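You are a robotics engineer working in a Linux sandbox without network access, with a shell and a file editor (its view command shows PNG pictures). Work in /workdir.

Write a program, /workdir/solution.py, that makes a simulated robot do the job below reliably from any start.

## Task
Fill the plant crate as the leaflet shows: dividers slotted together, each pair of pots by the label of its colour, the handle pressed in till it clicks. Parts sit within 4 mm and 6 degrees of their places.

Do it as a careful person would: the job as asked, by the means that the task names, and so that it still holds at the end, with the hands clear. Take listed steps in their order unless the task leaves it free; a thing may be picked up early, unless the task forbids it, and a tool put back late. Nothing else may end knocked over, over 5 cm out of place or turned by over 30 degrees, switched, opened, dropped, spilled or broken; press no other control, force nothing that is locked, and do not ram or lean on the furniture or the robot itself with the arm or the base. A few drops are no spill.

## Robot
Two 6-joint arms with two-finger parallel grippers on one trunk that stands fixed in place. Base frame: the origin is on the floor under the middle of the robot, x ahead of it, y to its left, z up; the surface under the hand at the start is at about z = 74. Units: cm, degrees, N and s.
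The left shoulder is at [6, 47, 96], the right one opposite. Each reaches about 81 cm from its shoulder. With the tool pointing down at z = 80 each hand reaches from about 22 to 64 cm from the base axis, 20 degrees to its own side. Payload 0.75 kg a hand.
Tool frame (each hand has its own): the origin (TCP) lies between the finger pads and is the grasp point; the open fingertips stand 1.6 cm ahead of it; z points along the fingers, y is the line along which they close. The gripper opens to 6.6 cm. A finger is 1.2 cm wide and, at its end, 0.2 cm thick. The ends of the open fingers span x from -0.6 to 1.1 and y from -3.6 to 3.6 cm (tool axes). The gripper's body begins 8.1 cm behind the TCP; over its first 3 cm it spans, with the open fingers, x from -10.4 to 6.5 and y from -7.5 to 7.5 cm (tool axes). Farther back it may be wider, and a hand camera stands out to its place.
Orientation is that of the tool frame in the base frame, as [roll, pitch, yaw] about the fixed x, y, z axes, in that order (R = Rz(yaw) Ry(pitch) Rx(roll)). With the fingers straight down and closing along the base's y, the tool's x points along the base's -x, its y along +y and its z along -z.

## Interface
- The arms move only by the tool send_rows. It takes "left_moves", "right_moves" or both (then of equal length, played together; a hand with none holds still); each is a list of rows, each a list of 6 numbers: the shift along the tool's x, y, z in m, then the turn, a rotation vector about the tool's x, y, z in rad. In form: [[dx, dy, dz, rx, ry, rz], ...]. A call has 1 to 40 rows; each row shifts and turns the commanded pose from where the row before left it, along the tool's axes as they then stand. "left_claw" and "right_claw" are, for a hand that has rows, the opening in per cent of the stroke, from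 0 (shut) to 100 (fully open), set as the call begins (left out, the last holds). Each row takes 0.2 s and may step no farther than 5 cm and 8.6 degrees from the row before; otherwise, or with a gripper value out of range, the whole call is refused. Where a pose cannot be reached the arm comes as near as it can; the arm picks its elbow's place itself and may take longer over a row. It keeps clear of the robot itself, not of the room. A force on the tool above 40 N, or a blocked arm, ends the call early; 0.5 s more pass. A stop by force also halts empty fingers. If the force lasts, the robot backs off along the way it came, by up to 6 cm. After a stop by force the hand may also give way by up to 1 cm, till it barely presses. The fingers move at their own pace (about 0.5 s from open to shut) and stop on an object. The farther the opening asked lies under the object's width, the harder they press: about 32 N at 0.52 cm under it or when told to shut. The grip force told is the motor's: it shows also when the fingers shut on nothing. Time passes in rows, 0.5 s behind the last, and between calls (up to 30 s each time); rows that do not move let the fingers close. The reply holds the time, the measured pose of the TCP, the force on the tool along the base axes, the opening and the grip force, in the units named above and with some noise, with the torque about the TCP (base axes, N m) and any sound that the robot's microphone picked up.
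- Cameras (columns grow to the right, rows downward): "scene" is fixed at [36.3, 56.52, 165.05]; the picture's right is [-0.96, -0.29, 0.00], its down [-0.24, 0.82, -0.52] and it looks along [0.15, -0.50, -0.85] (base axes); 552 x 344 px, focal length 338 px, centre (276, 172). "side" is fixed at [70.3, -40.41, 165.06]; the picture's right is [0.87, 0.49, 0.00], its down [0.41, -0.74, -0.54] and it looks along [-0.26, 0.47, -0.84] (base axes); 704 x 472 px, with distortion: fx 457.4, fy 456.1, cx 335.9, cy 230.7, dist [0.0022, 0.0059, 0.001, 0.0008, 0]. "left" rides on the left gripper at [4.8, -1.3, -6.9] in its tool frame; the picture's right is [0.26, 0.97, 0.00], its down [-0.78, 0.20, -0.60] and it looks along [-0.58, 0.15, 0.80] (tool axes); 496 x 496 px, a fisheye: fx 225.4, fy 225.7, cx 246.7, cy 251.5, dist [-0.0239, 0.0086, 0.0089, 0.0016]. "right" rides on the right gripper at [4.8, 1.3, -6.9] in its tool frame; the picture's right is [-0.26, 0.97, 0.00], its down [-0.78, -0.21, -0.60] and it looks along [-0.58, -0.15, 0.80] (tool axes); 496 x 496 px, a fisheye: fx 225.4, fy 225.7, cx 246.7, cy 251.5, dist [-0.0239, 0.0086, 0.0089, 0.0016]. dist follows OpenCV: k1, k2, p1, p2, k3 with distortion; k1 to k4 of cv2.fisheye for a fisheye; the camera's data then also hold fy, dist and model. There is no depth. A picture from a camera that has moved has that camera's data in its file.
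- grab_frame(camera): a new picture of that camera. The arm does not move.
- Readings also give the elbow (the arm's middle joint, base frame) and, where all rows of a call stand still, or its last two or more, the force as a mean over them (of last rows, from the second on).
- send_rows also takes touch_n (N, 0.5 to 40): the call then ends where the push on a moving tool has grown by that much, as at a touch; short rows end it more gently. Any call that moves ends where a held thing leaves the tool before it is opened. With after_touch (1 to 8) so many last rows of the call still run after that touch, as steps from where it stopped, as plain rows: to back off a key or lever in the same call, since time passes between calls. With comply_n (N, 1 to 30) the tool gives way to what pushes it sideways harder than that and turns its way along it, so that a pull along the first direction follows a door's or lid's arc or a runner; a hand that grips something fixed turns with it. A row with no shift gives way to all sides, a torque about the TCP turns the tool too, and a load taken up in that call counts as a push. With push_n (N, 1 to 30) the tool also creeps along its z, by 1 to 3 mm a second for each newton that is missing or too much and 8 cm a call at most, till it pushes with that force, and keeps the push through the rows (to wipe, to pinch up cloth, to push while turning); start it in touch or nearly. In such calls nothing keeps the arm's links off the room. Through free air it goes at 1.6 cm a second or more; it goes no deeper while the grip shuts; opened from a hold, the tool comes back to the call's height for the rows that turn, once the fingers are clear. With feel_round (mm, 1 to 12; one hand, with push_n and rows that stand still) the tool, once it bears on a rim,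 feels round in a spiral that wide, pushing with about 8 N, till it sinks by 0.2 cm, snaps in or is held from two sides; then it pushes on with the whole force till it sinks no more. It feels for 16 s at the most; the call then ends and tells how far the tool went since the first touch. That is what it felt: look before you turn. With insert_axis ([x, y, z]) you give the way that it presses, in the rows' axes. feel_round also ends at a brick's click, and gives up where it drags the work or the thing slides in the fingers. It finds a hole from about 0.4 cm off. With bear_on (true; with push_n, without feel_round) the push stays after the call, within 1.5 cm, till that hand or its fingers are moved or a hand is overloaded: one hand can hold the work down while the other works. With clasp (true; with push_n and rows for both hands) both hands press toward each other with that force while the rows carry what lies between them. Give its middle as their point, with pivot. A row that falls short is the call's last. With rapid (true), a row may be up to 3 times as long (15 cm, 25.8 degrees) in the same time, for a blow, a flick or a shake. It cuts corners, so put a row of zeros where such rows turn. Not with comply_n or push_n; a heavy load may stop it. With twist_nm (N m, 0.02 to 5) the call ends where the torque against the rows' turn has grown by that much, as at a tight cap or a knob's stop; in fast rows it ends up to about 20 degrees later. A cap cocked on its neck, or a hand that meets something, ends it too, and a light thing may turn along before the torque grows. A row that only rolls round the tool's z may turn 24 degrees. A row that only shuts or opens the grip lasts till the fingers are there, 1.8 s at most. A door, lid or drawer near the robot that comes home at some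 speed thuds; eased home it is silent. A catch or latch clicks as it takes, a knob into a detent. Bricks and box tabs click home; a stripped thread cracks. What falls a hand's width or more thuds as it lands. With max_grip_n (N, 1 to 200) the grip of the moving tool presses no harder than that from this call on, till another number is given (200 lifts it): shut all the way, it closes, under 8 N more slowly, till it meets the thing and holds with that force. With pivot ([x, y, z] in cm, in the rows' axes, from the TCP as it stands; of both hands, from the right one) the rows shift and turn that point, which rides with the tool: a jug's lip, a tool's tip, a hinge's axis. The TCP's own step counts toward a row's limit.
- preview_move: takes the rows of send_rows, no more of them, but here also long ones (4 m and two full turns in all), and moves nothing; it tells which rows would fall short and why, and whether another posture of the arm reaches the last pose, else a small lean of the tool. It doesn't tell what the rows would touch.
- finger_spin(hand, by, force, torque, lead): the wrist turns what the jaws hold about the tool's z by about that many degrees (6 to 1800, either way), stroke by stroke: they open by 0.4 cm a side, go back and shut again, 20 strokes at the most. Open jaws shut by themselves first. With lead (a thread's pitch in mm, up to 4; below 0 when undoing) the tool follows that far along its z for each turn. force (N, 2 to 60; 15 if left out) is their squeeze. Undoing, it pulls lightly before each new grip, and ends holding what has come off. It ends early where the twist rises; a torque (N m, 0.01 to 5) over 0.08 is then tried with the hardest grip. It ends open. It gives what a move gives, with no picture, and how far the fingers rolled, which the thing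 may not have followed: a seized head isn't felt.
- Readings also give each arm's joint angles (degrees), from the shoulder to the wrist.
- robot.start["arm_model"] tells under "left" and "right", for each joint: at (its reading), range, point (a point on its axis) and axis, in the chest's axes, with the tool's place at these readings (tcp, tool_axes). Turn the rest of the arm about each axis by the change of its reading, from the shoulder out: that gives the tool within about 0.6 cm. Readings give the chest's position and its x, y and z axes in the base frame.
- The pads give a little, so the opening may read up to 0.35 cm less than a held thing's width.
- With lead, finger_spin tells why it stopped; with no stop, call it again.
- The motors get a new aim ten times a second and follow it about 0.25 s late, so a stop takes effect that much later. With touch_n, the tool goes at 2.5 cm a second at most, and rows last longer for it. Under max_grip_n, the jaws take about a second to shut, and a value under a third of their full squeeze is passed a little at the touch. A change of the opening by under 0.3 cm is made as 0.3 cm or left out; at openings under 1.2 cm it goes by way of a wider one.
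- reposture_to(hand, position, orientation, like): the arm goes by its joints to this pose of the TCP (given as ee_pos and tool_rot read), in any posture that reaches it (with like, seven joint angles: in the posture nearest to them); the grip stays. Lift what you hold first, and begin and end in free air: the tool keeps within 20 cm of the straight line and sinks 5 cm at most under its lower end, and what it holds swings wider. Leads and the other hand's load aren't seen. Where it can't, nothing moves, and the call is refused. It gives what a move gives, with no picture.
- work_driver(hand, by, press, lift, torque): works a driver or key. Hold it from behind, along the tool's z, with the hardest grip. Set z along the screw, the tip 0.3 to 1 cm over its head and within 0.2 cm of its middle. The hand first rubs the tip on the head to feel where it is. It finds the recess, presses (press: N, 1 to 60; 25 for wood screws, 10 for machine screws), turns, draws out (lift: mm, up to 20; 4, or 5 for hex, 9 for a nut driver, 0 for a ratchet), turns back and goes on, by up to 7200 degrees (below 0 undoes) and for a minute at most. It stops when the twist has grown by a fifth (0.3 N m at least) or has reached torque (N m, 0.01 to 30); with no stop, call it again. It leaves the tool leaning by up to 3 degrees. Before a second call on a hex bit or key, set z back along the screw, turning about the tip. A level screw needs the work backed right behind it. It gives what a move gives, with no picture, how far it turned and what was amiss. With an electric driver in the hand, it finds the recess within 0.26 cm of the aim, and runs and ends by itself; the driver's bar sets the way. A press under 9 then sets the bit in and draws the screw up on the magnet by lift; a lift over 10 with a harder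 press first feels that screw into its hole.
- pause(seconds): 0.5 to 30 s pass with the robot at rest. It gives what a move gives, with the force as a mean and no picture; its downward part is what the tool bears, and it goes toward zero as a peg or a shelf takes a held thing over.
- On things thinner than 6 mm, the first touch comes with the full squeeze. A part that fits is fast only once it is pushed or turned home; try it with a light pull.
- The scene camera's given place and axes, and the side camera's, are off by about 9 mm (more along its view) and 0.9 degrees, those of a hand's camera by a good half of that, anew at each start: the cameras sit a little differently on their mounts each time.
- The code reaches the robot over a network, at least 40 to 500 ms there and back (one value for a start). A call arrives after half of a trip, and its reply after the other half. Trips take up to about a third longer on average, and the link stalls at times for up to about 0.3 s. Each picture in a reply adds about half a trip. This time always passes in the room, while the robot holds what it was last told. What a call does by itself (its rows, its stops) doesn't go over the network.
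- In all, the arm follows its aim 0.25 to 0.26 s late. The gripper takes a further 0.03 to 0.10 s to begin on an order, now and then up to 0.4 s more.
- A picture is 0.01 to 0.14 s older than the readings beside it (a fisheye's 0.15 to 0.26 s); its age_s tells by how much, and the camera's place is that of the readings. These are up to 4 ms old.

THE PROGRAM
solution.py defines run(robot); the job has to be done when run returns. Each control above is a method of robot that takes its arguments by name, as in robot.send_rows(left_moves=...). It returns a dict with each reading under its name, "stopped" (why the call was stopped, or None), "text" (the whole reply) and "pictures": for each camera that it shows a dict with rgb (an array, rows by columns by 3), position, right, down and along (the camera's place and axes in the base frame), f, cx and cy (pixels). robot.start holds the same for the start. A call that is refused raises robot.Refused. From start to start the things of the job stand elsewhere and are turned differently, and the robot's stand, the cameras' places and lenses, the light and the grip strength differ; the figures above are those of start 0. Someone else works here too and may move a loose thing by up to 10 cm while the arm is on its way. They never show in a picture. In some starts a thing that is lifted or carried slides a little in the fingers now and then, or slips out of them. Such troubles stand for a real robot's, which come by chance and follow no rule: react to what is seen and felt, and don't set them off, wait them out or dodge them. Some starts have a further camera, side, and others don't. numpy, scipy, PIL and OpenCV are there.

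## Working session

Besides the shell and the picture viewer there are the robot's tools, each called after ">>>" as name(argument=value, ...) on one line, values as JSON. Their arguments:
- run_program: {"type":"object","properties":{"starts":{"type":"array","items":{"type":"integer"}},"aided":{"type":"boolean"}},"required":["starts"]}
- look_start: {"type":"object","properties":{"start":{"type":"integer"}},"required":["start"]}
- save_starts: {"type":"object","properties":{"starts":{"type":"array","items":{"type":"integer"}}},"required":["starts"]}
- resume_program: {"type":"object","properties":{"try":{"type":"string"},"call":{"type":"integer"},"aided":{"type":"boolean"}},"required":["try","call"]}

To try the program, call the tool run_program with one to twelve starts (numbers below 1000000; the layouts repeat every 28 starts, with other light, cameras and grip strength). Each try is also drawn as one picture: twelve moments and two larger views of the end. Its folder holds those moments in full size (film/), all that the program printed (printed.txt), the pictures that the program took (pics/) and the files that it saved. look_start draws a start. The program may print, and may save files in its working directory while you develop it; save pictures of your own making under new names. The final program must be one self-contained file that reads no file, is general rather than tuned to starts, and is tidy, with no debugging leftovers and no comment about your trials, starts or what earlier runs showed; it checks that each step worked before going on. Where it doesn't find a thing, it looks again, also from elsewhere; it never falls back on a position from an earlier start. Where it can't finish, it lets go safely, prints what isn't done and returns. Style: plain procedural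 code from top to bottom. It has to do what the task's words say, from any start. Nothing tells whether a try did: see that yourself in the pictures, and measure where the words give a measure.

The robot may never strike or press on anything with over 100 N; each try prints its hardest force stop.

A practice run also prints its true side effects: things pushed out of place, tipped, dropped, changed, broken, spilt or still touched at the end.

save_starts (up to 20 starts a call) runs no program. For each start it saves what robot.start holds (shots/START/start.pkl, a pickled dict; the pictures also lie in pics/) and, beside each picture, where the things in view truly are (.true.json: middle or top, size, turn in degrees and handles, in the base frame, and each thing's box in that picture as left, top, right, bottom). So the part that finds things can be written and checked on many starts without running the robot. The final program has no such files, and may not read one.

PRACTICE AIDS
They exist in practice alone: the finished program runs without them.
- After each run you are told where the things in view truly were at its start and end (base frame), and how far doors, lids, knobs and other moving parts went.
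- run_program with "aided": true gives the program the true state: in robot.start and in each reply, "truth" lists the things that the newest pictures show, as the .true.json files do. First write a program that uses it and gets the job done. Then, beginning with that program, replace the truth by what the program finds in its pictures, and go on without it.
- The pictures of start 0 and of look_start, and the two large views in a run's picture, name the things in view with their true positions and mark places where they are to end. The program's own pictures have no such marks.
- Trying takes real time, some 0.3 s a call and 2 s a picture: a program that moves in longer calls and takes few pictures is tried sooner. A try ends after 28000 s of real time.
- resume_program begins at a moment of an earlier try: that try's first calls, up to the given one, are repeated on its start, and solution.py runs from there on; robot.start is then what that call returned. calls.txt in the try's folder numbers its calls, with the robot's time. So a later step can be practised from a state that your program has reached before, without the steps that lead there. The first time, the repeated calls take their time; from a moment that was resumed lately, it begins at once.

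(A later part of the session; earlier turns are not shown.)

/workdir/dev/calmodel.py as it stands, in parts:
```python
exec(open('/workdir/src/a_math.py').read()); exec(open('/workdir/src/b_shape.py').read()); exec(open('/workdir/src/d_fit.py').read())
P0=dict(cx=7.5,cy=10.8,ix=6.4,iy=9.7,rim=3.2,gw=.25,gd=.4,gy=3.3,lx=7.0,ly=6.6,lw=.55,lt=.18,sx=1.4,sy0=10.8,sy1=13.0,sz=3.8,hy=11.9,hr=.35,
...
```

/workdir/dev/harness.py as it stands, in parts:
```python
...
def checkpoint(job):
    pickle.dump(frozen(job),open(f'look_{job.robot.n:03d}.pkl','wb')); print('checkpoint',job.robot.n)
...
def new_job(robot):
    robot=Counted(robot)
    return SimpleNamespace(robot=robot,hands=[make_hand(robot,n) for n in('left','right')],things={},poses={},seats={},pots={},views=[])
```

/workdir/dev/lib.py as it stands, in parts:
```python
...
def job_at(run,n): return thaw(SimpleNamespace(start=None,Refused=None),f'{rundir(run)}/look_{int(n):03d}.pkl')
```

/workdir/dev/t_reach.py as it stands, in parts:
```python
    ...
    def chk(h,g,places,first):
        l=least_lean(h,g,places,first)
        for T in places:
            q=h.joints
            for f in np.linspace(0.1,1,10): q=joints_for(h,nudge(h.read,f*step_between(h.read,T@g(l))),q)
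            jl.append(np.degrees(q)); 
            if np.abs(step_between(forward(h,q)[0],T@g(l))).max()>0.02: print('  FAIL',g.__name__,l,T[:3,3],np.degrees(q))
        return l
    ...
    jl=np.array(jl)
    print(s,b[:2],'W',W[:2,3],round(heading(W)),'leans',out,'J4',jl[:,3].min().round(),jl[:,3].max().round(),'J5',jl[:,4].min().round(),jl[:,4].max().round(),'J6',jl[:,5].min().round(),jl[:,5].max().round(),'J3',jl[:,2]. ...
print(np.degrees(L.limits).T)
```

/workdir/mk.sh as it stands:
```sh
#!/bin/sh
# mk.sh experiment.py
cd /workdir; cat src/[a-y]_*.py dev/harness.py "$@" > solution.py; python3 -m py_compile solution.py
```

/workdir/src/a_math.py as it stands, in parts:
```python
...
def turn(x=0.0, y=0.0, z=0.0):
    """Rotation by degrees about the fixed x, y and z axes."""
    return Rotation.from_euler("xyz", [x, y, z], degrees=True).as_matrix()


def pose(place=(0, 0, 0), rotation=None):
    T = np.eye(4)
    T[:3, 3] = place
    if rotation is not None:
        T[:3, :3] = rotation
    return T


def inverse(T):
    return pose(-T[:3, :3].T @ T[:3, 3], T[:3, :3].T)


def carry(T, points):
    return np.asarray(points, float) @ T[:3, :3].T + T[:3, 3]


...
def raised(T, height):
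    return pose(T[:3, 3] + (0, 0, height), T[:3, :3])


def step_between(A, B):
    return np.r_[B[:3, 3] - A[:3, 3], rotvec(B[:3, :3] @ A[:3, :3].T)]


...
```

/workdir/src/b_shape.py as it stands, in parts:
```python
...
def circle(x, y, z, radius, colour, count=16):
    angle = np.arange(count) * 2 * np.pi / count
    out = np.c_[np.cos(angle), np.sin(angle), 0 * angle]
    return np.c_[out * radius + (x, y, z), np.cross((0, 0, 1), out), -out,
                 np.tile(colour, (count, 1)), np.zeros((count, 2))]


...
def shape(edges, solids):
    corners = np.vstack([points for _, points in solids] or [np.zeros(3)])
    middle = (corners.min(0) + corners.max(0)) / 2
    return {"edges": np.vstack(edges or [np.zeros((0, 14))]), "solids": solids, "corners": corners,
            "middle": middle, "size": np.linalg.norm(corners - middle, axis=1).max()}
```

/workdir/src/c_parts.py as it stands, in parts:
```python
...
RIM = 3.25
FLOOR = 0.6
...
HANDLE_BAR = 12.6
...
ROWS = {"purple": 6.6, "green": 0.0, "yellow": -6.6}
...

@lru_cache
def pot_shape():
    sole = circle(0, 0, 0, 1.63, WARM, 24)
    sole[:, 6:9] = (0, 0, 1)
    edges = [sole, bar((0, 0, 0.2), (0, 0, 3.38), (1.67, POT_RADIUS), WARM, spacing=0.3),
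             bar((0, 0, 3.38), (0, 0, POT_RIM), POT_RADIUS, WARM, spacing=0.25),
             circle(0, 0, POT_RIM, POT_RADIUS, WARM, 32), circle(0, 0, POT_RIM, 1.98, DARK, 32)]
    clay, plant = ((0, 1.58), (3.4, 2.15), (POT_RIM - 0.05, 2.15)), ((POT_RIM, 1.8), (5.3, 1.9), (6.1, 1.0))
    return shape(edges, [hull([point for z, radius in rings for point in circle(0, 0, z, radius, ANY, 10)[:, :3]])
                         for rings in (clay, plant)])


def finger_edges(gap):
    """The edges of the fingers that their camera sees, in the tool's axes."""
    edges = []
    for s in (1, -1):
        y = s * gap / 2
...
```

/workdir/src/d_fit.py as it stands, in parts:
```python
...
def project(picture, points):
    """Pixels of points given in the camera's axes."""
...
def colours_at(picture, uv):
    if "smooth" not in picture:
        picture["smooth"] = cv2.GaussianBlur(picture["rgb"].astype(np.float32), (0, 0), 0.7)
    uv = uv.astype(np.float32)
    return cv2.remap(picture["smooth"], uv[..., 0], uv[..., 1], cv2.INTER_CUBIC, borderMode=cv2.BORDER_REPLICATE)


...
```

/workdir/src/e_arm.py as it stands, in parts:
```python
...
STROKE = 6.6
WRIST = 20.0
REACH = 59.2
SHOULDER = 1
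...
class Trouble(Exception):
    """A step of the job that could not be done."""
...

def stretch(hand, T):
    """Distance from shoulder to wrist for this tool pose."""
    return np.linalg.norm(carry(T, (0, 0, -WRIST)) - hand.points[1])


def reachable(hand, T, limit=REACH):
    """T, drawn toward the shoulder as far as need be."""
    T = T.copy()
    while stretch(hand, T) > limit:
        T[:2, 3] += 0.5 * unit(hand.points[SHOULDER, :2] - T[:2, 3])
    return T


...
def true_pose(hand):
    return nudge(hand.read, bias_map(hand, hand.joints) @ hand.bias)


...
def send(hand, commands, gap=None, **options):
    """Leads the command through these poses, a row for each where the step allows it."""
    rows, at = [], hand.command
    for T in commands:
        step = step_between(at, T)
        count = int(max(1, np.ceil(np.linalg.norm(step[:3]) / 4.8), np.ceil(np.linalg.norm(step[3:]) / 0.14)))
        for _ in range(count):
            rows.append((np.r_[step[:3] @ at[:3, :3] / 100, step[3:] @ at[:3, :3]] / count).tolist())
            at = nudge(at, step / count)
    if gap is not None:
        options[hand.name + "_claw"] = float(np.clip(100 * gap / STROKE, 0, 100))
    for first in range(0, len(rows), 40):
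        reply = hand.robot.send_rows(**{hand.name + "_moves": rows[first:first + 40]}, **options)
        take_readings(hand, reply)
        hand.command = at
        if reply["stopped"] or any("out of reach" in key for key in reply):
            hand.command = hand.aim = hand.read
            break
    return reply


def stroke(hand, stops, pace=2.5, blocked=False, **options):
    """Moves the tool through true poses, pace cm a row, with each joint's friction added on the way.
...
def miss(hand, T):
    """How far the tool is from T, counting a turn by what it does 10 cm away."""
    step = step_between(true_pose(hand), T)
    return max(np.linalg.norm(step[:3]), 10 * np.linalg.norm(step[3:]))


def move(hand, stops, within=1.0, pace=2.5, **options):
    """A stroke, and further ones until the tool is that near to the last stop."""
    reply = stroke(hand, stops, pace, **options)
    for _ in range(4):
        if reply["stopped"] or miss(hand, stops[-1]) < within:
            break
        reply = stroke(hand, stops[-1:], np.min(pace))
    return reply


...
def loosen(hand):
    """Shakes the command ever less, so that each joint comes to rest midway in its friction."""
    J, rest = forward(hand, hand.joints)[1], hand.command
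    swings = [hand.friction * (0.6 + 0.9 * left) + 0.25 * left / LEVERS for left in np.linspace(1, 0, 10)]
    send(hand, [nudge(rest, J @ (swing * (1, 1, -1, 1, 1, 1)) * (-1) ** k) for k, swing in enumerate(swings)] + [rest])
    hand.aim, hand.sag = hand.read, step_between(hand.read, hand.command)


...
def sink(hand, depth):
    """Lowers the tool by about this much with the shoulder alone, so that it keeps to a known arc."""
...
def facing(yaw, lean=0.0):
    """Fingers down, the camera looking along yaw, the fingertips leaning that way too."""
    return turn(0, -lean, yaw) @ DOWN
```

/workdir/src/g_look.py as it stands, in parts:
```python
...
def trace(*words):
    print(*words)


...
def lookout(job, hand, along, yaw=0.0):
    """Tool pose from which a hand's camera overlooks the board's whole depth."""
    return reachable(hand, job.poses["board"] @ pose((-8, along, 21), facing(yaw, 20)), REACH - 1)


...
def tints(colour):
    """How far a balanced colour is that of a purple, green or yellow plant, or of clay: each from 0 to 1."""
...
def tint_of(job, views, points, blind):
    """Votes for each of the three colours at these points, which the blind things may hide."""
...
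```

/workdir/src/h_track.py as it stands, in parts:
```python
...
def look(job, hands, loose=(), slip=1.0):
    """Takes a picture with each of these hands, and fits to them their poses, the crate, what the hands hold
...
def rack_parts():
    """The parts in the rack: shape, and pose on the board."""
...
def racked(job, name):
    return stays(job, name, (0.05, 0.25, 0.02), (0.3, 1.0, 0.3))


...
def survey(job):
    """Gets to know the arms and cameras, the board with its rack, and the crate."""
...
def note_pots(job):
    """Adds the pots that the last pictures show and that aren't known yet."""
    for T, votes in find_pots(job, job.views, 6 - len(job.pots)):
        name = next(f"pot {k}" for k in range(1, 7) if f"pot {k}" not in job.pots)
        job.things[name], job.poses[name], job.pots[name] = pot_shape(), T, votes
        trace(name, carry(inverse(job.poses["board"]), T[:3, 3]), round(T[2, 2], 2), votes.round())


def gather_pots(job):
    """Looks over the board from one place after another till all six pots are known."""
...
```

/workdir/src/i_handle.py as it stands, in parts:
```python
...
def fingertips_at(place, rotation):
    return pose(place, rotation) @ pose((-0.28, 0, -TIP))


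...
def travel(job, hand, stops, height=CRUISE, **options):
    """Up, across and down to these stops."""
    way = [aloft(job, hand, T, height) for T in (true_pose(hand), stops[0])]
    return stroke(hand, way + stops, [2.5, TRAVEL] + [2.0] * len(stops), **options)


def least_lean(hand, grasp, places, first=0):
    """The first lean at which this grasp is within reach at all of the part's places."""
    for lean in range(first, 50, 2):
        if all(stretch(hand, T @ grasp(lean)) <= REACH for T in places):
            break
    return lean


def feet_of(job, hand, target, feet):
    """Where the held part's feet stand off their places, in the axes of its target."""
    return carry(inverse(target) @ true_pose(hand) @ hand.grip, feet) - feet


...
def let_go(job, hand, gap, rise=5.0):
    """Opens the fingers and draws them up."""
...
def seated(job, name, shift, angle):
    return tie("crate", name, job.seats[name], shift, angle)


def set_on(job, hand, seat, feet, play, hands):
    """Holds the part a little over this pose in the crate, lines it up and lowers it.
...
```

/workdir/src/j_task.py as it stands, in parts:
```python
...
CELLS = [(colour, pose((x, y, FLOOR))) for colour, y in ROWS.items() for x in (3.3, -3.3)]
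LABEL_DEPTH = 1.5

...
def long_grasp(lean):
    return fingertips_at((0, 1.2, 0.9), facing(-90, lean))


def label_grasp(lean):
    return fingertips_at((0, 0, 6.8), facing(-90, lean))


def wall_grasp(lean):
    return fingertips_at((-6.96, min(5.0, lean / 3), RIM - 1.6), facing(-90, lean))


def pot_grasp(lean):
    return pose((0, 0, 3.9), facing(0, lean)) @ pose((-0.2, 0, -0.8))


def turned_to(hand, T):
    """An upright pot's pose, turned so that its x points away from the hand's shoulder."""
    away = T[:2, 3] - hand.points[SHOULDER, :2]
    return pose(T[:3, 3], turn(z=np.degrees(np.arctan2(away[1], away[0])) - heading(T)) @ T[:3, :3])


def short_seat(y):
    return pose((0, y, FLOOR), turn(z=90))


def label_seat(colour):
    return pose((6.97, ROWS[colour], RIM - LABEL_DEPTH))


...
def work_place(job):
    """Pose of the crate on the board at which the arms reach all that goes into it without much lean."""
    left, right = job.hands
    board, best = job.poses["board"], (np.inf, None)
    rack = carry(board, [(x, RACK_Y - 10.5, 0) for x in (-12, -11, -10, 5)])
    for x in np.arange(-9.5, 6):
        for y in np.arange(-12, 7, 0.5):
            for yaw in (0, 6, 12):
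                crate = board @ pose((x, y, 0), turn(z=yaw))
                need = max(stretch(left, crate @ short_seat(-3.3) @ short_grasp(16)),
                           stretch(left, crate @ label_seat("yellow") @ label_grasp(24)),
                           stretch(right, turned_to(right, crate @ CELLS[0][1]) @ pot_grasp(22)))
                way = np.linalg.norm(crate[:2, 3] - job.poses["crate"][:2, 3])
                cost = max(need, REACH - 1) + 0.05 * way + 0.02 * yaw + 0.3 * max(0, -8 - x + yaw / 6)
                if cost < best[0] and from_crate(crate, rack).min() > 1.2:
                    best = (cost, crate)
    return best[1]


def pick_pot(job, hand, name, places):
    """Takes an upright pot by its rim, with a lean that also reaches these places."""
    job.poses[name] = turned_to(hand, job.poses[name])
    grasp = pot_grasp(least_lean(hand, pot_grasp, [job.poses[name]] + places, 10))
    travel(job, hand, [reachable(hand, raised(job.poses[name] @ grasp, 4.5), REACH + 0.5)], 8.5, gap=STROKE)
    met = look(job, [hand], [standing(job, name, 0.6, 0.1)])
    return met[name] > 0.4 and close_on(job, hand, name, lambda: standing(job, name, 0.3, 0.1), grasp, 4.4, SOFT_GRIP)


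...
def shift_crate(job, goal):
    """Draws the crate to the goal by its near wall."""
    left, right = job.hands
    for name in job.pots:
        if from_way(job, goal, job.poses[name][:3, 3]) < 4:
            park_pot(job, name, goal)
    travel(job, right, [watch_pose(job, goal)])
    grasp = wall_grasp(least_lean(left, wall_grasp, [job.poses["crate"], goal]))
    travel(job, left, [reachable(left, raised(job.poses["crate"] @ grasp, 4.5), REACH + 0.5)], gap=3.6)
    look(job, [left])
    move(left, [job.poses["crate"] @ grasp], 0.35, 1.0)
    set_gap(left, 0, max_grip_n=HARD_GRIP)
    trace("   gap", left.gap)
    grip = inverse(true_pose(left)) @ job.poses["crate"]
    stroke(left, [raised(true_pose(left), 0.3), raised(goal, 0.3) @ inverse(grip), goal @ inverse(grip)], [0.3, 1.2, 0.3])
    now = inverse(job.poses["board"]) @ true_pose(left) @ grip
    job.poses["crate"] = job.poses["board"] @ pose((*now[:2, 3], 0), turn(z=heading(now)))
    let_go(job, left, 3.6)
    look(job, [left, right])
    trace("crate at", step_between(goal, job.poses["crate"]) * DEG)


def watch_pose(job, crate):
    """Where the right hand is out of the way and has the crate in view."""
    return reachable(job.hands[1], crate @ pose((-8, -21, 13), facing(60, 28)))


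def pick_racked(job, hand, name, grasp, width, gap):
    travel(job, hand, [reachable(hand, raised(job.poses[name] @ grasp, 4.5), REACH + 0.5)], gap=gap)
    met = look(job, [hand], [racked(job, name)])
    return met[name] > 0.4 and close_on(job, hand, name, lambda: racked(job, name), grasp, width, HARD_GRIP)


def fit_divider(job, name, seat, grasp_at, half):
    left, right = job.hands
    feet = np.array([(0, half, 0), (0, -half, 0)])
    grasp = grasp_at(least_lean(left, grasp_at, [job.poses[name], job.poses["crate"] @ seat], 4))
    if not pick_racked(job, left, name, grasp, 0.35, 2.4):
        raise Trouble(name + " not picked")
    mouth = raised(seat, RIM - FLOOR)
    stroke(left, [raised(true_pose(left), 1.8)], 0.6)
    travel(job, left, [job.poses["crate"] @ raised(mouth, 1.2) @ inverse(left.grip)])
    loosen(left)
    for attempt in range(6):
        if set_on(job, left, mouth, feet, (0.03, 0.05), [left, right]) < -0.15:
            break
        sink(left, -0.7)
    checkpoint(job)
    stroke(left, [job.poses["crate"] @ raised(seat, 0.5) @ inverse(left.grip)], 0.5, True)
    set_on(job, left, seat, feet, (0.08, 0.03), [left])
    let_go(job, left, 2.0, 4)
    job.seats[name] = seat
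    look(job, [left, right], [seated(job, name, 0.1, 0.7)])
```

View /workdir/runs/017_start4/film.png

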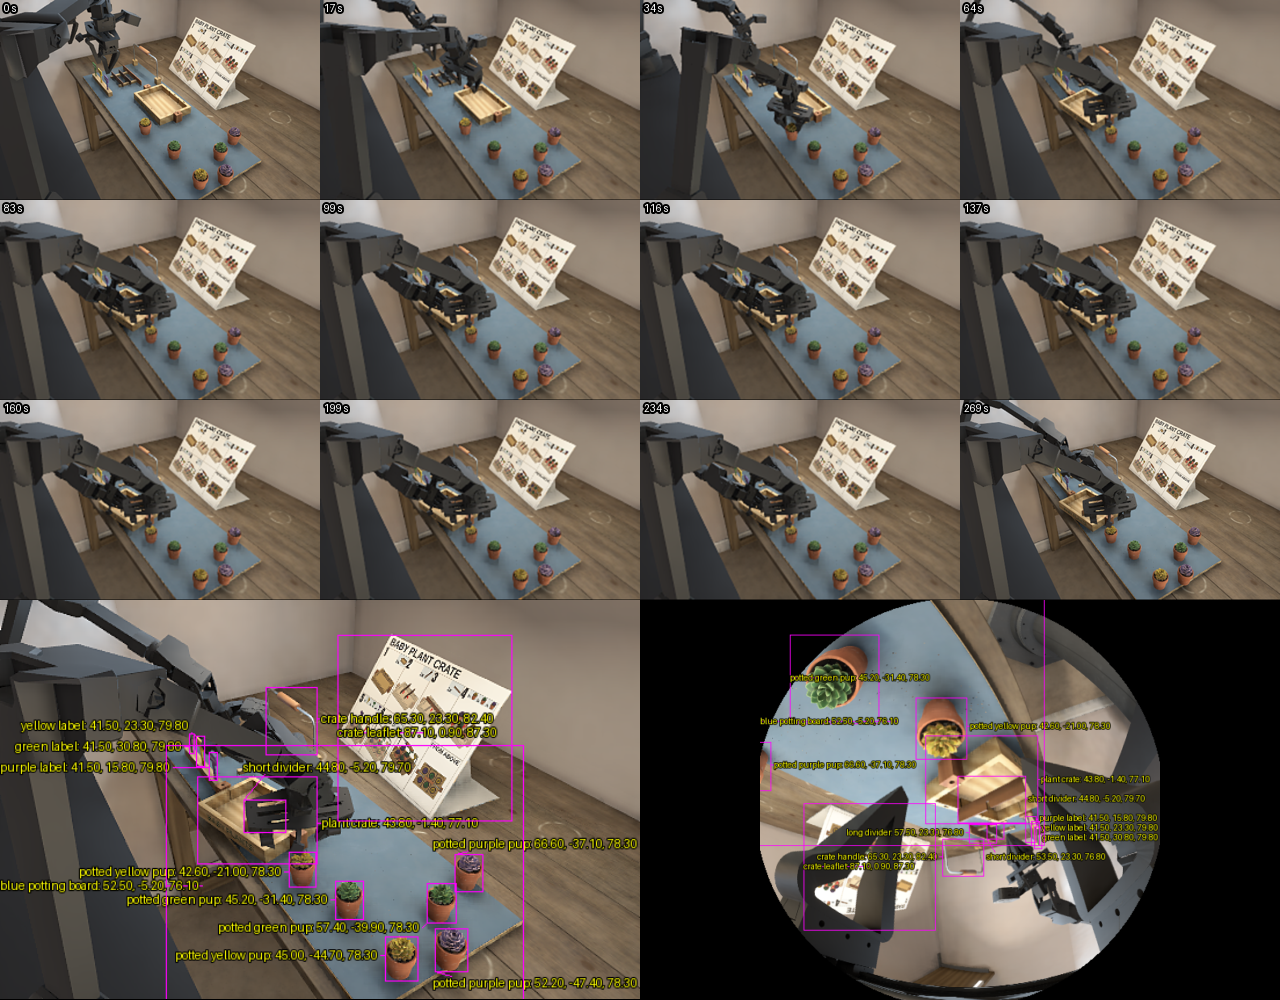

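```bash
cd /workdir; grep -v KEY runs/017_start4/printed.txt | head -60 | cut -c1-230
```

```text
left cal 0.97 friction [0.15 1.05 0.45 0.1  0.45 0.15]
right cal 0.95 friction [0.25 1.2  0.85 0.3  0.55 0.3 ]
locate left 0 0.87
crate 0.94
locate right 0 0.86
  look 16 l:board 211/262 l:crate 227/236 l:long 267/285 l:handl 64/97 l:first 185/218 l:secon 197/219 l:label 71/72 l:label 125/132 l:label 83/111 r:board 131/183 r:crate 297/315 r:long 248/289 r:first 153/203 r:secon 157/204 r:l
  pot? [ -7. -27.] 0.73 0.91 [ -7.28 -26.19   2.2 ] 1.0
  pot? [ -9. -11.] 0.66 0.91 [ -9.5  -11.03   2.21] 1.0
  pot? [  6. -36.] 0.66 0.8 [  4.96 -34.74   2.2 ] 1.0
  pot? [ -1. -41.] 0.64 0.62 [ -0.23 -42.2    2.19] 1.0
  pot? [ -7. -38.] 0.34 0.84 [ -7.39 -39.57   2.18] 1.0
  pot? [ 10. -30.] 0.19 0.34 [ 13.29 -32.59   2.03] 0.18
pot 1 [ -7.28 -26.19  -0.  ] 1.0 [ 0. 91.  0.]
pot 2 [ -9.5  -11.03   0.01] 1.0 [ 0.  0. 94.]
pot 3 [  4.96 -34.74  -0.  ] 1.0 [ 0. 85.  0.]
pot 4 [ -0.23 -42.21  -0.01] 1.0 [82.  0.  0.]
pot 5 [ -7.39 -39.58  -0.02] 1.0 [0. 0. 7.]
  look 18 r:board 90/96 r:crate 231/254
  pot? [ 15. -32.] 0.72 0.72 [ 14.08 -31.99   2.2 ] 1.0
pot 6 [ 14.08 -31.99   0.  ] 1.0 [85.  0.  0.]
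checkpoint 18
  look 20 r:board 67/70 r:crate 244/297 r:pot 70/80
   grasp miss [-0.41 -0.1  -0.28 -0.13 -0.29  0.29]
   gap 4.42
  look 23 r:board 25/27 r:crate 100/159 r:pot 57/73
  look 25 r:board 25/26 r:crate 117/176 r:pot 59/74
  look 29 r:board 58/61 r:crate 194/245 r:pot 74/81
  look 32 l:board 14/14 l:crate 207/214
   gap 1.06
  look 39 l:board 49/51 l:crate 211/211 r:board 262/311 r:crate 251/292
crate at [ 0.76  0.43  0.   -0.   -0.    1.2 ]
checkpoint 39
  look 41 l:board 124/180 l:crate 92/150 l:first 159/179
   grasp miss [ 0.21 -0.82  1.13 -0.05 -0.18  0.05]
   gap 0.3
  look 44 l:board 18/37 l:first 24/46
  look 49 l:board 90/109 l:crate 228/232 l:first 42/50 r:board 279/327 r:crate 251/292 r:first 186/193
   hover [ 196.9 -100.4   79.9   86.8  -42.7   76.2] grip [-3.4  0.2 38.1]
  look 55 l:board 117/153 l:crate 195/216 l:first 47/50
   hover [-0.1 -1.3 11.8 -1.5 -1.3 12.8] grip [-4.3  0.  38.7]
  look 60 l:board 108/138 l:crate 190/214 l:first 48/49
   hover [2.2 0.6 7.5 2.1 0.6 8. ] grip [-4.4 -0.  38.6]
   lined up 11 5.2 [-4.3 -0.5 18.  -4.  -0.5 18.4]
   sunk [-5.1 -0.2 19.6 -4.4 -0.2 20. ]
  look 76 l:board 128/168 l:crate 208/229 l:first 43/50 r:board 180/224 r:crate 144/181 r:first 142/180
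   hover [-4.5  1.2 17.8 -3.8  1.2 17.9] grip [-3.9 -0.  38.1]
  look 82 l:board 121/155 l:crate 204/228 l:first 49/49
   hover [-3.2  1.2 13.3 -3.2  1.2 14.2] grip [-4.6 -0.1 38.4]
  look 88 l:board 110/143 l:crate 200/226 l:first 49/49
   hover [-1.8  1.9 10.8 -2.5  1.9 11.6] grip [-4.7 -0.1 38.3]
   lined up 11 3.69 [-4.4  0.6 18.9 -3.3  0.6 19.8]
   sunk [-2.4  0.7 13.8 -1.6  0.7 14.5]
  look 104 l:board 133/178 l:crate 224/237 l:first 45/51 r:board 177/223 r:crate 146/183 r:first 146/180
   hover [-5.4  1.5 21.3 -4.8  1.5 19. ] grip [-3.1  0.1 38.7]
  look 110 l:board 131/169 l:crate 212/235 l:first 48/50
   hover [-5.6  1.8 18.2 -5.3  1.8 18.4] grip [-4.1 -0.1 38.8]
  look 116 l:board 120/147 l:crate 204/231 l:first 50/50
   hover [-1.7  2.4 11.2 -1.8  2.4 12. ] grip [-4.3 -0.1 38.6]
   lined up 5 0.8 [-4.7 -0.6 18.3 -4.3 -0.6 18.3]
   sunk [-2.   0.3 13.5 -1.8  0.3 13.4]
```

```bash
cd /workdir/dev; cat > t_hand.py <<'EOF'
from lib import *
ims=[]
for run,n in(('013',47),('017',39),('017',76)):
    job=job_at(run,n); p=job.views[1][0]; L=job.hands[0]; T=inverse(job.poses['right'])@job.poses['left']@inverse(L.mount); s=4
    im=cv2.resize((255*(p['rgb'][:,:,::-1]/255.)**0.55).astype(np.uint8),None,fx=s,fy=s,interpolation=cv2.INTER_CUBIC)
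    def P(q): return tuple(((project(p,carry(T,q))+.5)*s).astype(int))
    for x in range(-10,11,2):
        for z in range(-16,3,2): cv2.circle(im,P((x,0,z)),2,(0,255,255) if x and z else (255,0,0),-1)
    cv2.circle(im,P(L.mount[:3,3]),5,(0,0,255),-1)
    for y in(-7.5,-5,5,7.5): cv2.circle(im,P((0,y,-9)),5,(0,255,0),-1)
    u,v=P((0,0,-7)); ims.append(im[max(0,v-330):v+330,max(0,u-290):u+290][::-1,::-1])
cv2.imwrite('m1.png',np.hstack([np.pad(i,((0,660-i.shape[0]),(0,0),(0,0))) for i in ims]))
EOF
python3 t_hand.py
```

```text
(no output)
```

View /workdir/dev/m1.png

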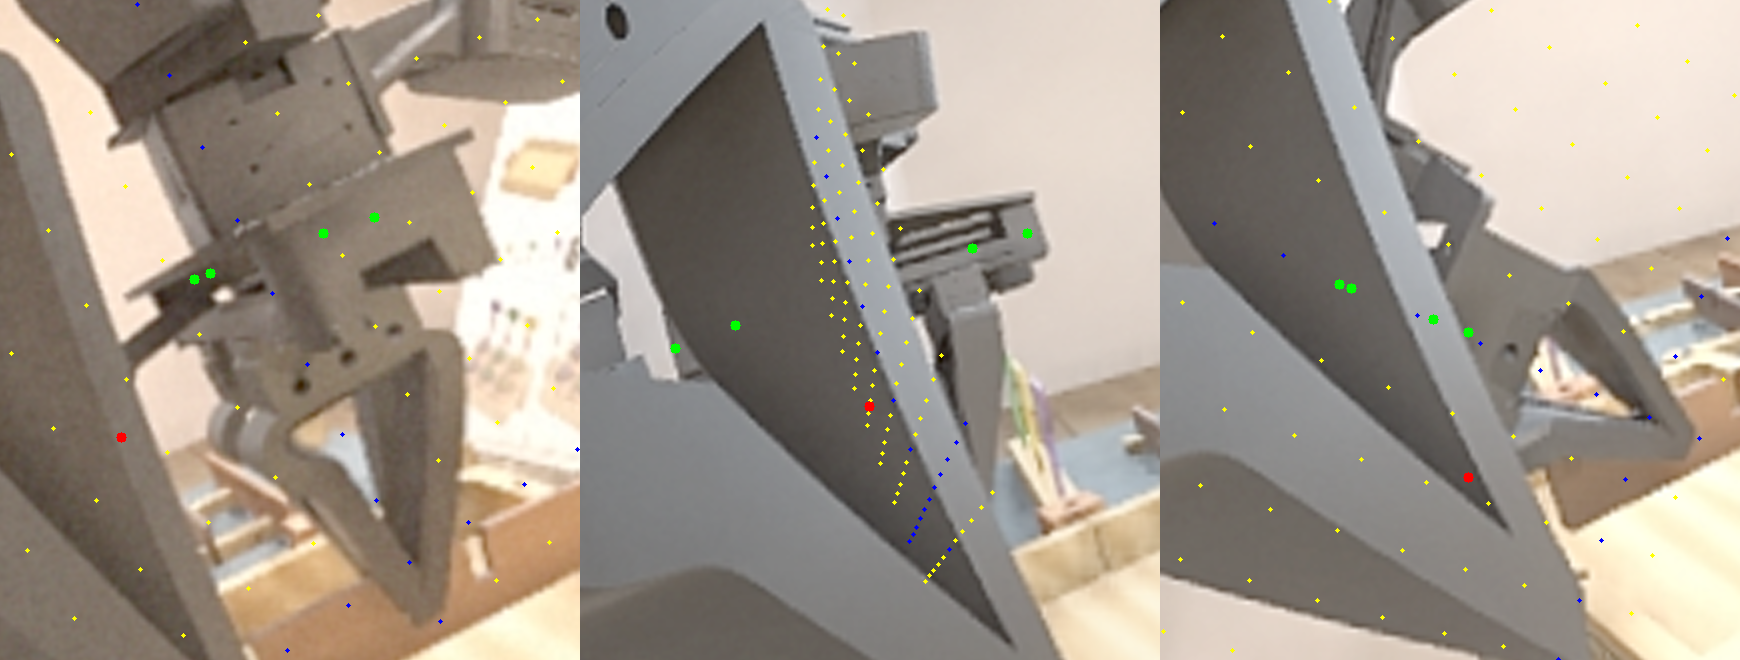

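```bash
cd /workdir; python3 - <<'EOF'
p='src/e_arm.py'; s=open(p).read()
a=s.index('def stretch('); b=s.index('def reachable')
s=s[:a]+'''def stretch(hand, T):
    """Distance from shoulder to wrist for tool poses; a low wrist counts more, as the shoulder's range ends."""
    arm = T[..., :3, 3] - WRIST * T[..., :3, 2] - hand.points[SHOULDER]
    return np.linalg.norm(arm, axis=-1) + 0.25 * np.maximum(0, -arm[..., 2])


'''+s[b:]
s=s.replace('''        if reply["stopped"] or any("out of reach" in key for key in reply):
            hand.command''','''        reply["short"] = reply["stopped"] or any("out of reach" in key for key in reply)
        if reply["short"]:
            hand.command''').replace('if reply["stopped"] or miss(','if reply["short"] or miss(')
open(p,'w').write(s)
p='src/i_handle.py'; s=open(p).read()
a=s.index('def least_lean('); b=s.index('def feet_of')
s=s[:a]+'''@lru_cache
def leaning(grasp_at):
    return np.array([grasp_at(lean) for lean in range(60)])


def least_lean(hand, grasp_at, places):
    """The least lean at which a kind of grasp is within reach at all of the part's places."""
    need = np.max([stretch(hand, T @ leaning(grasp_at)) for T in places], axis=0)
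    return int(np.argmax(need <= REACH)) if need.min() <= REACH else len(need)


def grasp_for(hand, grasp_at, places, lean):
    return grasp_at(np.clip(least_lean(hand, grasp_at, places), lean, 45))


'''+s[b:]
open(p,'w').write(s)
p='src/j_task.py'; s=open(p).read()
a=s.index('                need = max(stretch'); b=s.index('                if cost < best[0]')
s=s[:a]+'''                leans = (least_lean(left, short_grasp, [crate @ short_seat(-3.3)]) / 26,
                         least_lean(left, label_grasp, [crate @ label_seat("yellow")]) / 34,
                         least_lean(right, pot_grasp, [turned_to(right, crate @ CELLS[0][1])]) / 30)
                way = np.linalg.norm(crate[:2, 3] - job.poses["crate"][:2, 3])
                cost = max(*leans, 0.6) + 0.005 * way + 0.002 * yaw + 0.03 * max(0, -8 - x + yaw / 6)
'''+s[b:]
s=s.replace('for yaw in (0, 6, 12):','for yaw in (0, 4, 8, 12):').replace('np.arange(-9.5, 6)','np.arange(-9.5, 2, 0.5)').replace('np.arange(-12, 7, 0.5)','np.arange(-10, 7, 0.5)')
s=s.replace('fingertips_at((0, 1.2, 0.9), facing(-90, lean))','fingertips_at((0, 5.2, 1.35), turn(y=-1.5) @ facing(-90, lean))')
s=s.replace('fingertips_at((0, 0, 6.8), facing(-90, lean))','fingertips_at((0, lean / 50, 6.6 + lean / 60), facing(-90, lean))')
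s=s.replace('pot_grasp(least_lean(hand, pot_grasp, [job.poses[name]] + places, 10))','grasp_for(hand, pot_grasp, [job.poses[name]] + places, 10)')
s=s.replace('wall_grasp(least_lean(left, wall_grasp, [job.poses["crate"], goal]))','grasp_for(left, wall_grasp, [job.poses["crate"], goal], 0)')
s=s.replace('grasp_at(least_lean(left, grasp_at, [job.poses[name], job.poses["crate"] @ seat], 4))','grasp_for(left, grasp_at, [job.poses[name], job.poses["crate"] @ seat], 8)')
s=s.replace('.min() > 1.2:','.min() > 1.0:')
open(p,'w').write(s)
p='dev/t_reach.py'; s=open(p).read()
s=s.replace('l=least_lean(h,g,places,first)','l=max(first,least_lean(h,g,places))').replace("'J3',jl[:,2].max().round()","'J2',jl[:,1].max().round()")
open(p,'w').write(s)
EOF
cd dev; python3 t_reach.py
```

```text
4 [52.5, -5.2] W [43.5 -1.2] 8 leans [22, 29, 4, 39, 21, 16, 21, 10, 10] J4 -29.0 56.0 J5 33.0 70.0 J6 -116.0 81.0 J2 66.0 0.5
3 [52.5, -0.2] W [43.   1.3] 12 leans [12, 14, 4, 29, 16, 16, 25, 12, 13] J4 -14.0 41.0 J5 44.0 75.0 J6 -106.0 74.0 J2 65.0 0.5
22 [52.5, 4.8] W [43.   1.3] 12 leans [5, 14, 4, 29, 16, 16, 25, 12, 13] J4 -14.0 39.0 J5 46.0 75.0 J6 -113.0 74.0 J2 64.0 0.5
11 [47.5, -5.2] W [38.  -1.2] 12 leans [12, 11, 4, 24, 16, 16, 12, 10, 10] J4 -11.0 35.0 J5 39.0 77.0 J6 -91.0 77.0 J2 65.0 0.5
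14 [47.5, -0.2] W [38.   1.3] 4 leans [5, 4, 4, 21, 16, 16, 18, 10, 10] J4 -4.0 31.0 J5 41.0 75.0 J6 -97.0 65.0 J2 63.0 0.5
0 [47.5, 4.8] W [38.   1.8] 0 leans [0, 4, 4, 22, 16, 16, 19, 10, 10] J4 -4.0 32.0 J5 41.0 75.0 J6 -106.0 61.0 J2 63.0 0.5
16 [47.5, 9.8] W [38.   1.8] 0 leans [0, 4, 4, 22, 16, 16, 19, 10, 10] J4 -4.0 31.0 J5 42.0 71.0 J6 -114.0 61.0 J2 63.0 0.5
1 [42.5, -5.2] W [36.   0.8] 0 leans [6, 4, 4, 20, 16, 16, 14, 10, 10] J4 -4.0 30.0 J5 35.0 74.0 J6 -87.0 63.0 J2 64.0 0.5
21 [42.5, -0.2] W [37.   1.8] 0 leans [0, 4, 4, 20, 16, 16, 18, 10, 10] J4 -4.0 31.0 J5 37.0 77.0 J6 -97.0 61.0 J2 63.0 0.5
7 [42.5, 4.8] W [37.   1.8] 0 leans [0, 4, 4, 20, 16, 16, 18, 10, 10] J4 -4.0 31.0 J5 37.0 70.0 J6 -107.0 62.0 J2 63.0 0.5
12 [42.5, 9.8] W [37.   1.8] 0 leans [0, 4, 4, 19, 16, 16, 18, 10, 10] J4 -4.0 29.0 J5 36.0 72.0 J6 -117.0 62.0 J2 63.0 0.5
[[-175. -104.    2. -175. -105. -175.]
 [ 175.   70.  178.  175.  126.  175.]]
```

```bash
cd /workdir; python3 - <<'EOF'
p='src/j_task.py'; s=open(p).read()
s=s.replace('LABEL_DEPTH = 1.5','LABEL_DEPTH = 2.0\nSOCKET_DEPTH = 2.6')
s=s.replace('''def pot_grasp(''','''def handle_grasp(lean):
    return pose((0, 1.5, HANDLE_BAR), turn(y=-lean) @ facing(-90, -6)) @ pose((-0.28, 0, -0.4))


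def pot_grasp(''')
a=s.index('def fit_divider')
s=s[:a]+'''def enter(job, name, seat, depth, grasp_at, lean, feet, play, width, gap):
    """Takes a part from the rack and brings its feet into their openings, which lie so far over their seat."""
    left, right = job.hands
    mouth = raised(seat, depth)
    grasp = grasp_for(left, grasp_at, [raised(job.poses[name], 3), job.poses["crate"] @ raised(mouth, 0.6)], lean)
    if not pick_racked(job, left, name, grasp, width, gap):
        raise Trouble(name + " not picked")
    stroke(left, [raised(true_pose(left), 3)], 0.7)
    travel(job, left, [job.poses["crate"] @ raised(mouth, 1.0) @ inverse(left.grip)])
    loosen(left)
    checkpoint(job)
    for attempt in range(6):
        if set_on(job, left, mouth, feet, play, [left, right]) < -0.15:
            checkpoint(job)
            return
        sink(left, -0.9)
    raise Trouble(name + " not entered")


def fit_divider(job, name, seat, grasp_at, half):
    left, right = job.hands
    feet = np.array([(0, half, 0), (0, -half, 0)])
    enter(job, name, seat, RIM - FLOOR, grasp_at, 10, feet, (0.03, 0.05), 0.35, 2.4)
    stroke(left, [job.poses["crate"] @ raised(seat, 0.5) @ inverse(left.grip)], 0.5, True)
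    set_on(job, left, seat, feet, (0.08, 0.03), [left])
    let_go(job, left, 2.0, 4)
    job.seats[name] = seat
    look(job, [left, right], [seated(job, name, 0.1, 0.7)])
    trace(name, "seated", step_between(seat, job.seats[name]) * MM)


def fit_label(job, name, colour):
    left, right = job.hands
    seat, feet = label_seat(colour), np.array([(0, 0.5, 0), (0, -0.5, 0)])
    enter(job, name, seat, LABEL_DEPTH, label_grasp, 16, feet, (0.025, 0.025), 0.25, 2.4)
    stroke(left, [job.poses["crate"] @ raised(seat, -1.0) @ inverse(left.grip)], 0.5, True)
    trace("   down", feet_of(job, left, job.poses["crate"] @ seat, feet).ravel() * 10)
    let_go(job, left, 2.0, 4)
    job.seats[name] = seat
    look(job, [left, right], [seated(job, name, (0.05, 0.05, 0.5), 1.5)])
    trace(name, "seated", step_between(seat, job.seats[name]) * MM)


def fit_handle(job):
    left, right = job.hands
    name, seat, feet = "handle", pose((0, 0, 3.85 - SOCKET_DEPTH)), np.array([(0, 11.9, 0), (0, -11.9, 0)])
    enter(job, name, seat, SOCKET_DEPTH, handle_grasp, 0, feet, (0.04, 0.04), 1.75, 4.5)
    for extra in (0.5, 2, 4, 6):
        reply = stroke(left, [job.poses["crate"] @ raised(seat, -extra) @ inverse(left.grip)], 0.5, True)
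        trace("   down", feet_of(job, left, job.poses["crate"] @ seat, feet).ravel() * 10, reply["left_contact_force"])


def plant_pot(job, name, cell):
    hand = job.hands[1]
    seat = inverse(job.poses["crate"]) @ turned_to(hand, job.poses["crate"] @ cell)
    if not pick_pot(job, hand, name, [job.poses["crate"] @ raised(seat, 3)]):
        raise Trouble("pot not picked")
    travel(job, hand, [job.poses["crate"] @ raised(seat, 3.8) @ inverse(hand.grip)], 7.5)
    look(job, [hand])
    stroke(hand, [job.poses["crate"] @ raised(seat, 0.6) @ inverse(hand.grip)], 0.8)
    set_on(job, hand, seat, np.zeros((1, 3)), (0.08, 0.08), [hand])
    let_go(job, hand, 5.8, 4)
    job.seats[name] = seat
    look(job, [hand], [seated(job, name, (0.3, 0.3, 0.05), 0.3)])
    trace(name, "seated", step_between(seat, job.seats[name]) * MM)


def plant_pots(job):
    left, right = job.hands
    travel(job, left, [lookout(job, left, 24, -45)], gap=STROKE)
    for colour, cell in CELLS:
        loose = [name for name in job.pots if name not in job.seats]
        name = max(loose, key=lambda name: job.pots[name][list(ROWS).index(colour)] / job.pots[name].sum())
        plant_pot(job, name, cell)
        checkpoint(job)


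def label_colours(job):
    """Which label has which colour."""
    head = np.array([(0, y, z) for y in np.linspace(-1.6, 1.6, 7) for z in (6.8, 7.4, 8.0)])
    names = [name for name in job.things if name.startswith("label")]
    votes = np.array([tint_of(job, job.views, carry(job.poses[name], head),
                              ({key: thing for key, thing in job.things.items() if key != name}, job.poses))
                      for name in names])
    trace("label votes", votes.round().tolist())
    return {list(ROWS)[colour]: names[k] for k, colour in zip(*linear_sum_assignment(votes, maximize=True))}


'''
open(p,'w').write(s)
EOF
cat > dev/x6.py <<'EOF'
def stage(job,k):
    L,R=job.hands
    if k==0:
        survey(job); look(job,[L,R],[racked(job,n) for n in rack_parts()]); job.labels=label_colours(job); gather_pots(job)
    if k==1: shift_crate(job,work_place(job))
    if k==2: fit_divider(job,'first short divider',short_seat(-3.3),short_grasp,6.7)
    if k==3: fit_divider(job,'second short divider',short_seat(3.3),short_grasp,6.7)
    if k==4: fit_divider(job,'long divider',pose((0,0,FLOOR)),long_grasp,10)
    if k==5: plant_pots(job)
    if k==6: travel(job,R,[watch_pose(job,job.poses['crate'])],gap=STROKE)
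    if k in(6,7,8): c=['yellow','green','purple'][k-6]; fit_label(job,job.labels[c],c)
    if k==9: fit_handle(job)
    print('STAGE',k,'done at',job.robot.last.get('time'),end=' '); checkpoint(job)
EOF
cat > dev/x7.py <<'EOF'
def run(robot):
    job=new_job(robot)
    for k in range(10): stage(job,k)
EOF
sed -i 's/crate @ pose((-8, -21, 13), facing(60, 28))/crate @ pose((-9, -19, 14), facing(50, 25))/' src/j_task.py
./mk.sh dev/x6.py dev/x7.py
```

```text
(no output)
```

>>> run_program(starts=[0,3])

```text
start 0: the program crashed; ended at 23 s after 16 calls; force stops 0; side effects: none; picture: runs/018_start0/film.png
truly, at the start (base frame, cm): short divider middle [44.5, 33.3, 76.8], turned -90.0 degrees; short divider middle [48.5, 33.3, 76.8], turned -90.0 degrees; long divider middle [52.5, 33.3, 76.8], turned -90.0 degrees; potted purple pup middle [58.3, -21.3, 78.3], turned 169.0 degrees; potted purple pup middle [38.8, -33.4, 78.3], turned -112.0 degrees; purple label middle [36.5, 25.8, 79.8], turned -90.0 degrees; potted green pup middle [35.6, 2.8, 78.3], turned 161.0 degrees; potted green pup middle [52.1, -30.1, 78.3], turned -109.0 degrees; green label middle [36.5, 40.8, 79.8], turned -90.0 degrees; potted yellow pup middle [34.3, -11.2, 78.3], turned -84.0 degrees; potted yellow pup middle [48.0, -14.1, 78.3], turned 111.0 degrees; yellow label middle [36.5, 33.3, 79.8], turned -90.0 degrees; crate handle middle [60.3, 33.3, 82.4], turned -90.0 degrees; blue potting board middle [47.5, 4.8, 76.1], turned -90.0 degrees; plant crate middle [52.0, 4.8, 77.1], turned -90.0 degrees
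truly, at the end (base frame, cm): short divider middle [44.5, 33.3, 76.8], turned -90.0 degrees; short divider middle [48.5, 33.3, 76.8], turned -90.0 degrees; long divider middle [52.5, 33.3, 76.8], turned -90.0 degrees; potted purple pup middle [58.3, -21.3, 78.3], turned 169.0 degrees; potted purple pup middle [38.8, -33.4, 78.3], turned -112.0 degrees; purple label middle [36.5, 25.8, 79.8], turned -90.0 degrees; potted green pup middle [35.6, 2.8, 78.3], turned 161.0 degrees; potted green pup middle [52.1, -30.1, 78.3], turned -109.0 degrees; green label middle [36.5, 40.8, 79.8], turned -90.0 degrees; potted yellow pup middle [34.3, -11.2, 78.3], turned -84.0 degrees; potted yellow pup middle [48.0, -14.1, 78.3], turned 111.0 degrees; yellow label middle [36.5, 33.3, 79.8], turned -90.0 degrees; crate handle middle [60.3, 33.3, 82.4], turned -90.0 degrees; blue potting board middle [47.5, 4.8, 76.1], turned -90.0 degrees; plant crate middle [52.0, 4.8, 77.1], turned -90.0 degrees
left cal 0.95 friction [0.15 1.1  0.55 0.35 0.35 0.1 ]
right cal 0.97 friction [0.1 1.2 0.5 0.2 0.3 0.1]
locate left 0 0.86
crate 0.96
locate right 0 0.84
  look 16 l:board 241/306 l:crate 268/276 l:long 289/309 l:handl 64/93 l:first 180/218 l:secon 187/219 l:label 113/132 l:label 126/134 l:label 101/134 r:board 81/128 r:crate 265/291 r:first 124/203 r:secon 118/159
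Traceback (most recent call last):
  File "solution.py", line 1432, in run
    for k in range(10): stage(job,k)
                        ~~~~~^^^^^^^
  File "solution.py", line 1420, in stage
    survey(job); look(job,[L,R],[racked(job,n) for n in rack_parts()]); job.labels=label_colours(job); gather_pots(job)
                                                                                   ~~~~~~~~~~~~~^^^^^
  File "solution.py", line 1364, in label_colours
    votes = np.array([tint_of(job, job.views, carry(job.poses[name], head),
                      ~~~~~~~^^^^^^^^^^^^^^^^^^^^^^^^^^^^^^^^^^^^^^^^^^^^^^
  File "solution.py", line 878, in tint_of
    votes += tints(colour[seen])[:, :3].sum(0)
ValueError: operands could not be broadcast together with shapes (3,) (1,4) (3,)

start 3: the program crashed; ended at 19 s after 16 calls; force stops 0; side effects: none; picture: runs/018_start3/film.png
truly, at the start (base frame, cm): short divider middle [49.5, 28.3, 76.8], turned -90.0 degrees; short divider middle [53.5, 28.3, 76.8], turned -90.0 degrees; long divider middle [57.5, 28.3, 76.8], turned -90.0 degrees; potted purple pup middle [56.5, -28.7, 78.3], turned -90.0 degrees; potted purple pup middle [62.9, -42.1, 78.3], turned -112.0 degrees; purple label middle [41.5, 20.8, 79.8], turned -90.0 degrees; potted green pup middle [51.1, -38.3, 78.3], turned -12.0 degrees; potted green pup middle [64.3, -29.1, 78.3], turned -67.0 degrees; green label middle [41.5, 35.8, 79.8], turned -90.0 degrees; potted yellow pup middle [41.5, -32.5, 78.3], turned 58.0 degrees; potted yellow pup middle [40.2, -20.9, 78.3], turned -131.0 degrees; yellow label middle [41.5, 28.3, 79.8], turned -90.0 degrees; crate handle middle [65.3, 28.3, 82.4], turned -90.0 degrees; blue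 potting board middle [52.5, -0.2, 76.1], turned -90.0 degrees; plant crate middle [57.0, -0.2, 77.1], turned -90.0 degrees
truly, at the end (base frame, cm): short divider middle [49.5, 28.3, 76.8], turned -90.0 degrees; short divider middle [53.5, 28.3, 76.8], turned -90.0 degrees; long divider middle [57.5, 28.3, 76.8], turned -90.0 degrees; potted purple pup middle [56.5, -28.7, 78.3], turned -90.0 degrees; potted purple pup middle [62.9, -42.1, 78.3], turned -112.0 degrees; purple label middle [41.5, 20.8, 79.8], turned -90.0 degrees; potted green pup middle [51.1, -38.3, 78.3], turned -12.0 degrees; potted green pup middle [64.3, -29.1, 78.3], turned -67.0 degrees; green label middle [41.5, 35.8, 79.8], turned -90.0 degrees; potted yellow pup middle [41.5, -32.5, 78.3], turned 58.0 degrees; potted yellow pup middle [40.2, -20.9, 78.3], turned -131.0 degrees; yellow label middle [41.5, 28.3, 79.8], turned -90.0 degrees; crate handle middle [65.3, 28.3, 82.4], turned -90.0 degrees; plant crate middle [57.0, -0.2, 77.1], turned -90.0 degrees; blue potting board middle [52.5, -0.2, 76.1], turned -90.0 degrees
left cal 0.95 friction [0.2  1.25 0.8  0.3  0.65 0.1 ]
right cal 0.92 friction [0.2  1.15 0.35 0.35 0.1  0.1 ]
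locate left 0 0.87
crate 0.95
locate right 0 0.82
  look 16 l:board 214/275 l:crate 205/215 l:long 289/311 l:handl 56/84 l:first 175/218 l:secon 195/220 l:label 72/72 l:label 126/134 l:label 106/135 r:board 65/95 r:crate 231/269 r:first 74/100 r:secon 11/15
Traceback (most recent call last):
  File "solution.py", line 1432, in run
    for k in range(10): stage(job,k)
                        ~~~~~^^^^^^^
  File "solution.py", line 1420, in stage
    survey(job); look(job,[L,R],[racked(job,n) for n in rack_parts()]); job.labels=label_colours(job); gather_pots(job)
                                                                                   ~~~~~~~~~~~~~^^^^^
  File "solution.py", line 1364, in label_colours
    votes = np.array([tint_of(job, job.views, carry(job.poses[name], head),
                      ~~~~~~~^^^^^^^^^^^^^^^^^^^^^^^^^^^^^^^^^^^^^^^^^^^^^^
  File "solution.py", line 878, in tint_of
    votes += tints(colour[seen])[:, :3].sum(0)
ValueError: operands could not be broadcast together with shapes (3,) (1,4) (3,)
```

```bash
cd /workdir; python3 - <<'EOF'
p='src/d_fit.py'; s=open(p).read()
s=s.replace('''    uv = uv.astype(np.float32)
    return cv2.remap(picture["smooth"], uv[..., 0], uv[..., 1], cv2.INTER_CUBIC, borderMode=cv2.BORDER_REPLICATE)''','''    grid = uv.astype(np.float32).reshape(len(uv), -1, 2)
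    colour = cv2.remap(picture["smooth"], grid, None, cv2.INTER_CUBIC, borderMode=cv2.BORDER_REPLICATE)
    return colour.reshape(*uv.shape[:-1], 3)''')
open(p,'w').write(s)
p='src/g_look.py'; s=open(p).read()
s=s.replace("votes += tints(colour[seen])[:, :3].sum(0)","votes += tints(colour)[seen][:, :3].sum(0)")
open(p,'w').write(s)
EOF
cd dev; python3 - <<'EOF'
from lib import *
for r in('018_0','018_3'):
    job=job_at(r,16); print(label_colours(job)); note_pots(job); print(work_place(job)[:3,3])
EOF
cd ..; ./mk.sh dev/x6.py dev/x7.py
```

```text
label votes [[21.0, 0.0, 0.0], [0.0, 0.0, 18.0], [0.0, 19.0, 0.0]]
{'purple': 'label 1', 'yellow': 'label 2', 'green': 'label 3'}
  pot? [-13. -16.] 0.73 0.87 [-13.14 -16.03   2.21] 1.0
  pot? [  0. -19.] 0.73 0.8 [  0.56 -18.95   2.2 ] 1.0
  pot? [-12.  -2.] 0.7 0.84 [-11.85  -2.03   2.18] 1.0
  pot? [  6. -37.] 0.69 0.8 [  4.66 -34.97   2.2 ] 1.0
  pot? [  8. -25.] 0.46 0.76 [ 10.86 -26.2    2.21] 1.0
pot 1 [-13.14 -16.03   0.01] 1.0 [ 0.  0. 96.]
pot 2 [  0.55 -18.95  -0.  ] 1.0 [  0.   0. 155.]
pot 3 [-11.85  -2.03  -0.02] 1.0 [  0. 122.   0.]
pot 4 [  4.66 -34.97  -0.  ] 1.0 [ 0. 82.  0.]
pot 5 [ 10.86 -26.2    0.01] 1.0 [67.  0.  0.]
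[38.36  1.94 75.14]
label votes [[21.0, 0.0, 0.0], [0.0, 0.0, 15.0], [0.0, 21.0, 0.0]]
{'purple': 'label 1', 'yellow': 'label 2', 'green': 'label 3'}
  pot? [  9. -41.] 0.72 0.69 [ 10.51 -42.43   2.2 ] 1.0
  pot? [ -1. -40.] 0.72 0.73 [ -1.41 -38.5    2.19] 1.0
  pot? [ 10. -28.] 0.69 0.72 [ 11.94 -29.21   2.19] 1.0
  pot? [  4. -29.] 0.68 0.84 [  4.   -28.71   2.21] 1.0
  pot? [-12. -21.] 0.65 0.93 [-12.43 -20.67   2.21] 1.0
pot 1 [ 10.51 -42.43  -0.  ] 1.0 [77.  0.  0.]
pot 2 [ -1.41 -38.5   -0.01] 1.0 [ 0. 90.  0.]
pot 3 [ 11.95 -29.21  -0.01] 1.0 [ 0. 87.  0.]
pot 4 [  4.   -28.71   0.01] 1.0 [67.  0.  0.]
pot 5 [-12.43 -20.67   0.01] 1.0 [ 0.  0. 91.]
[43.39  1.49 75.09]
```

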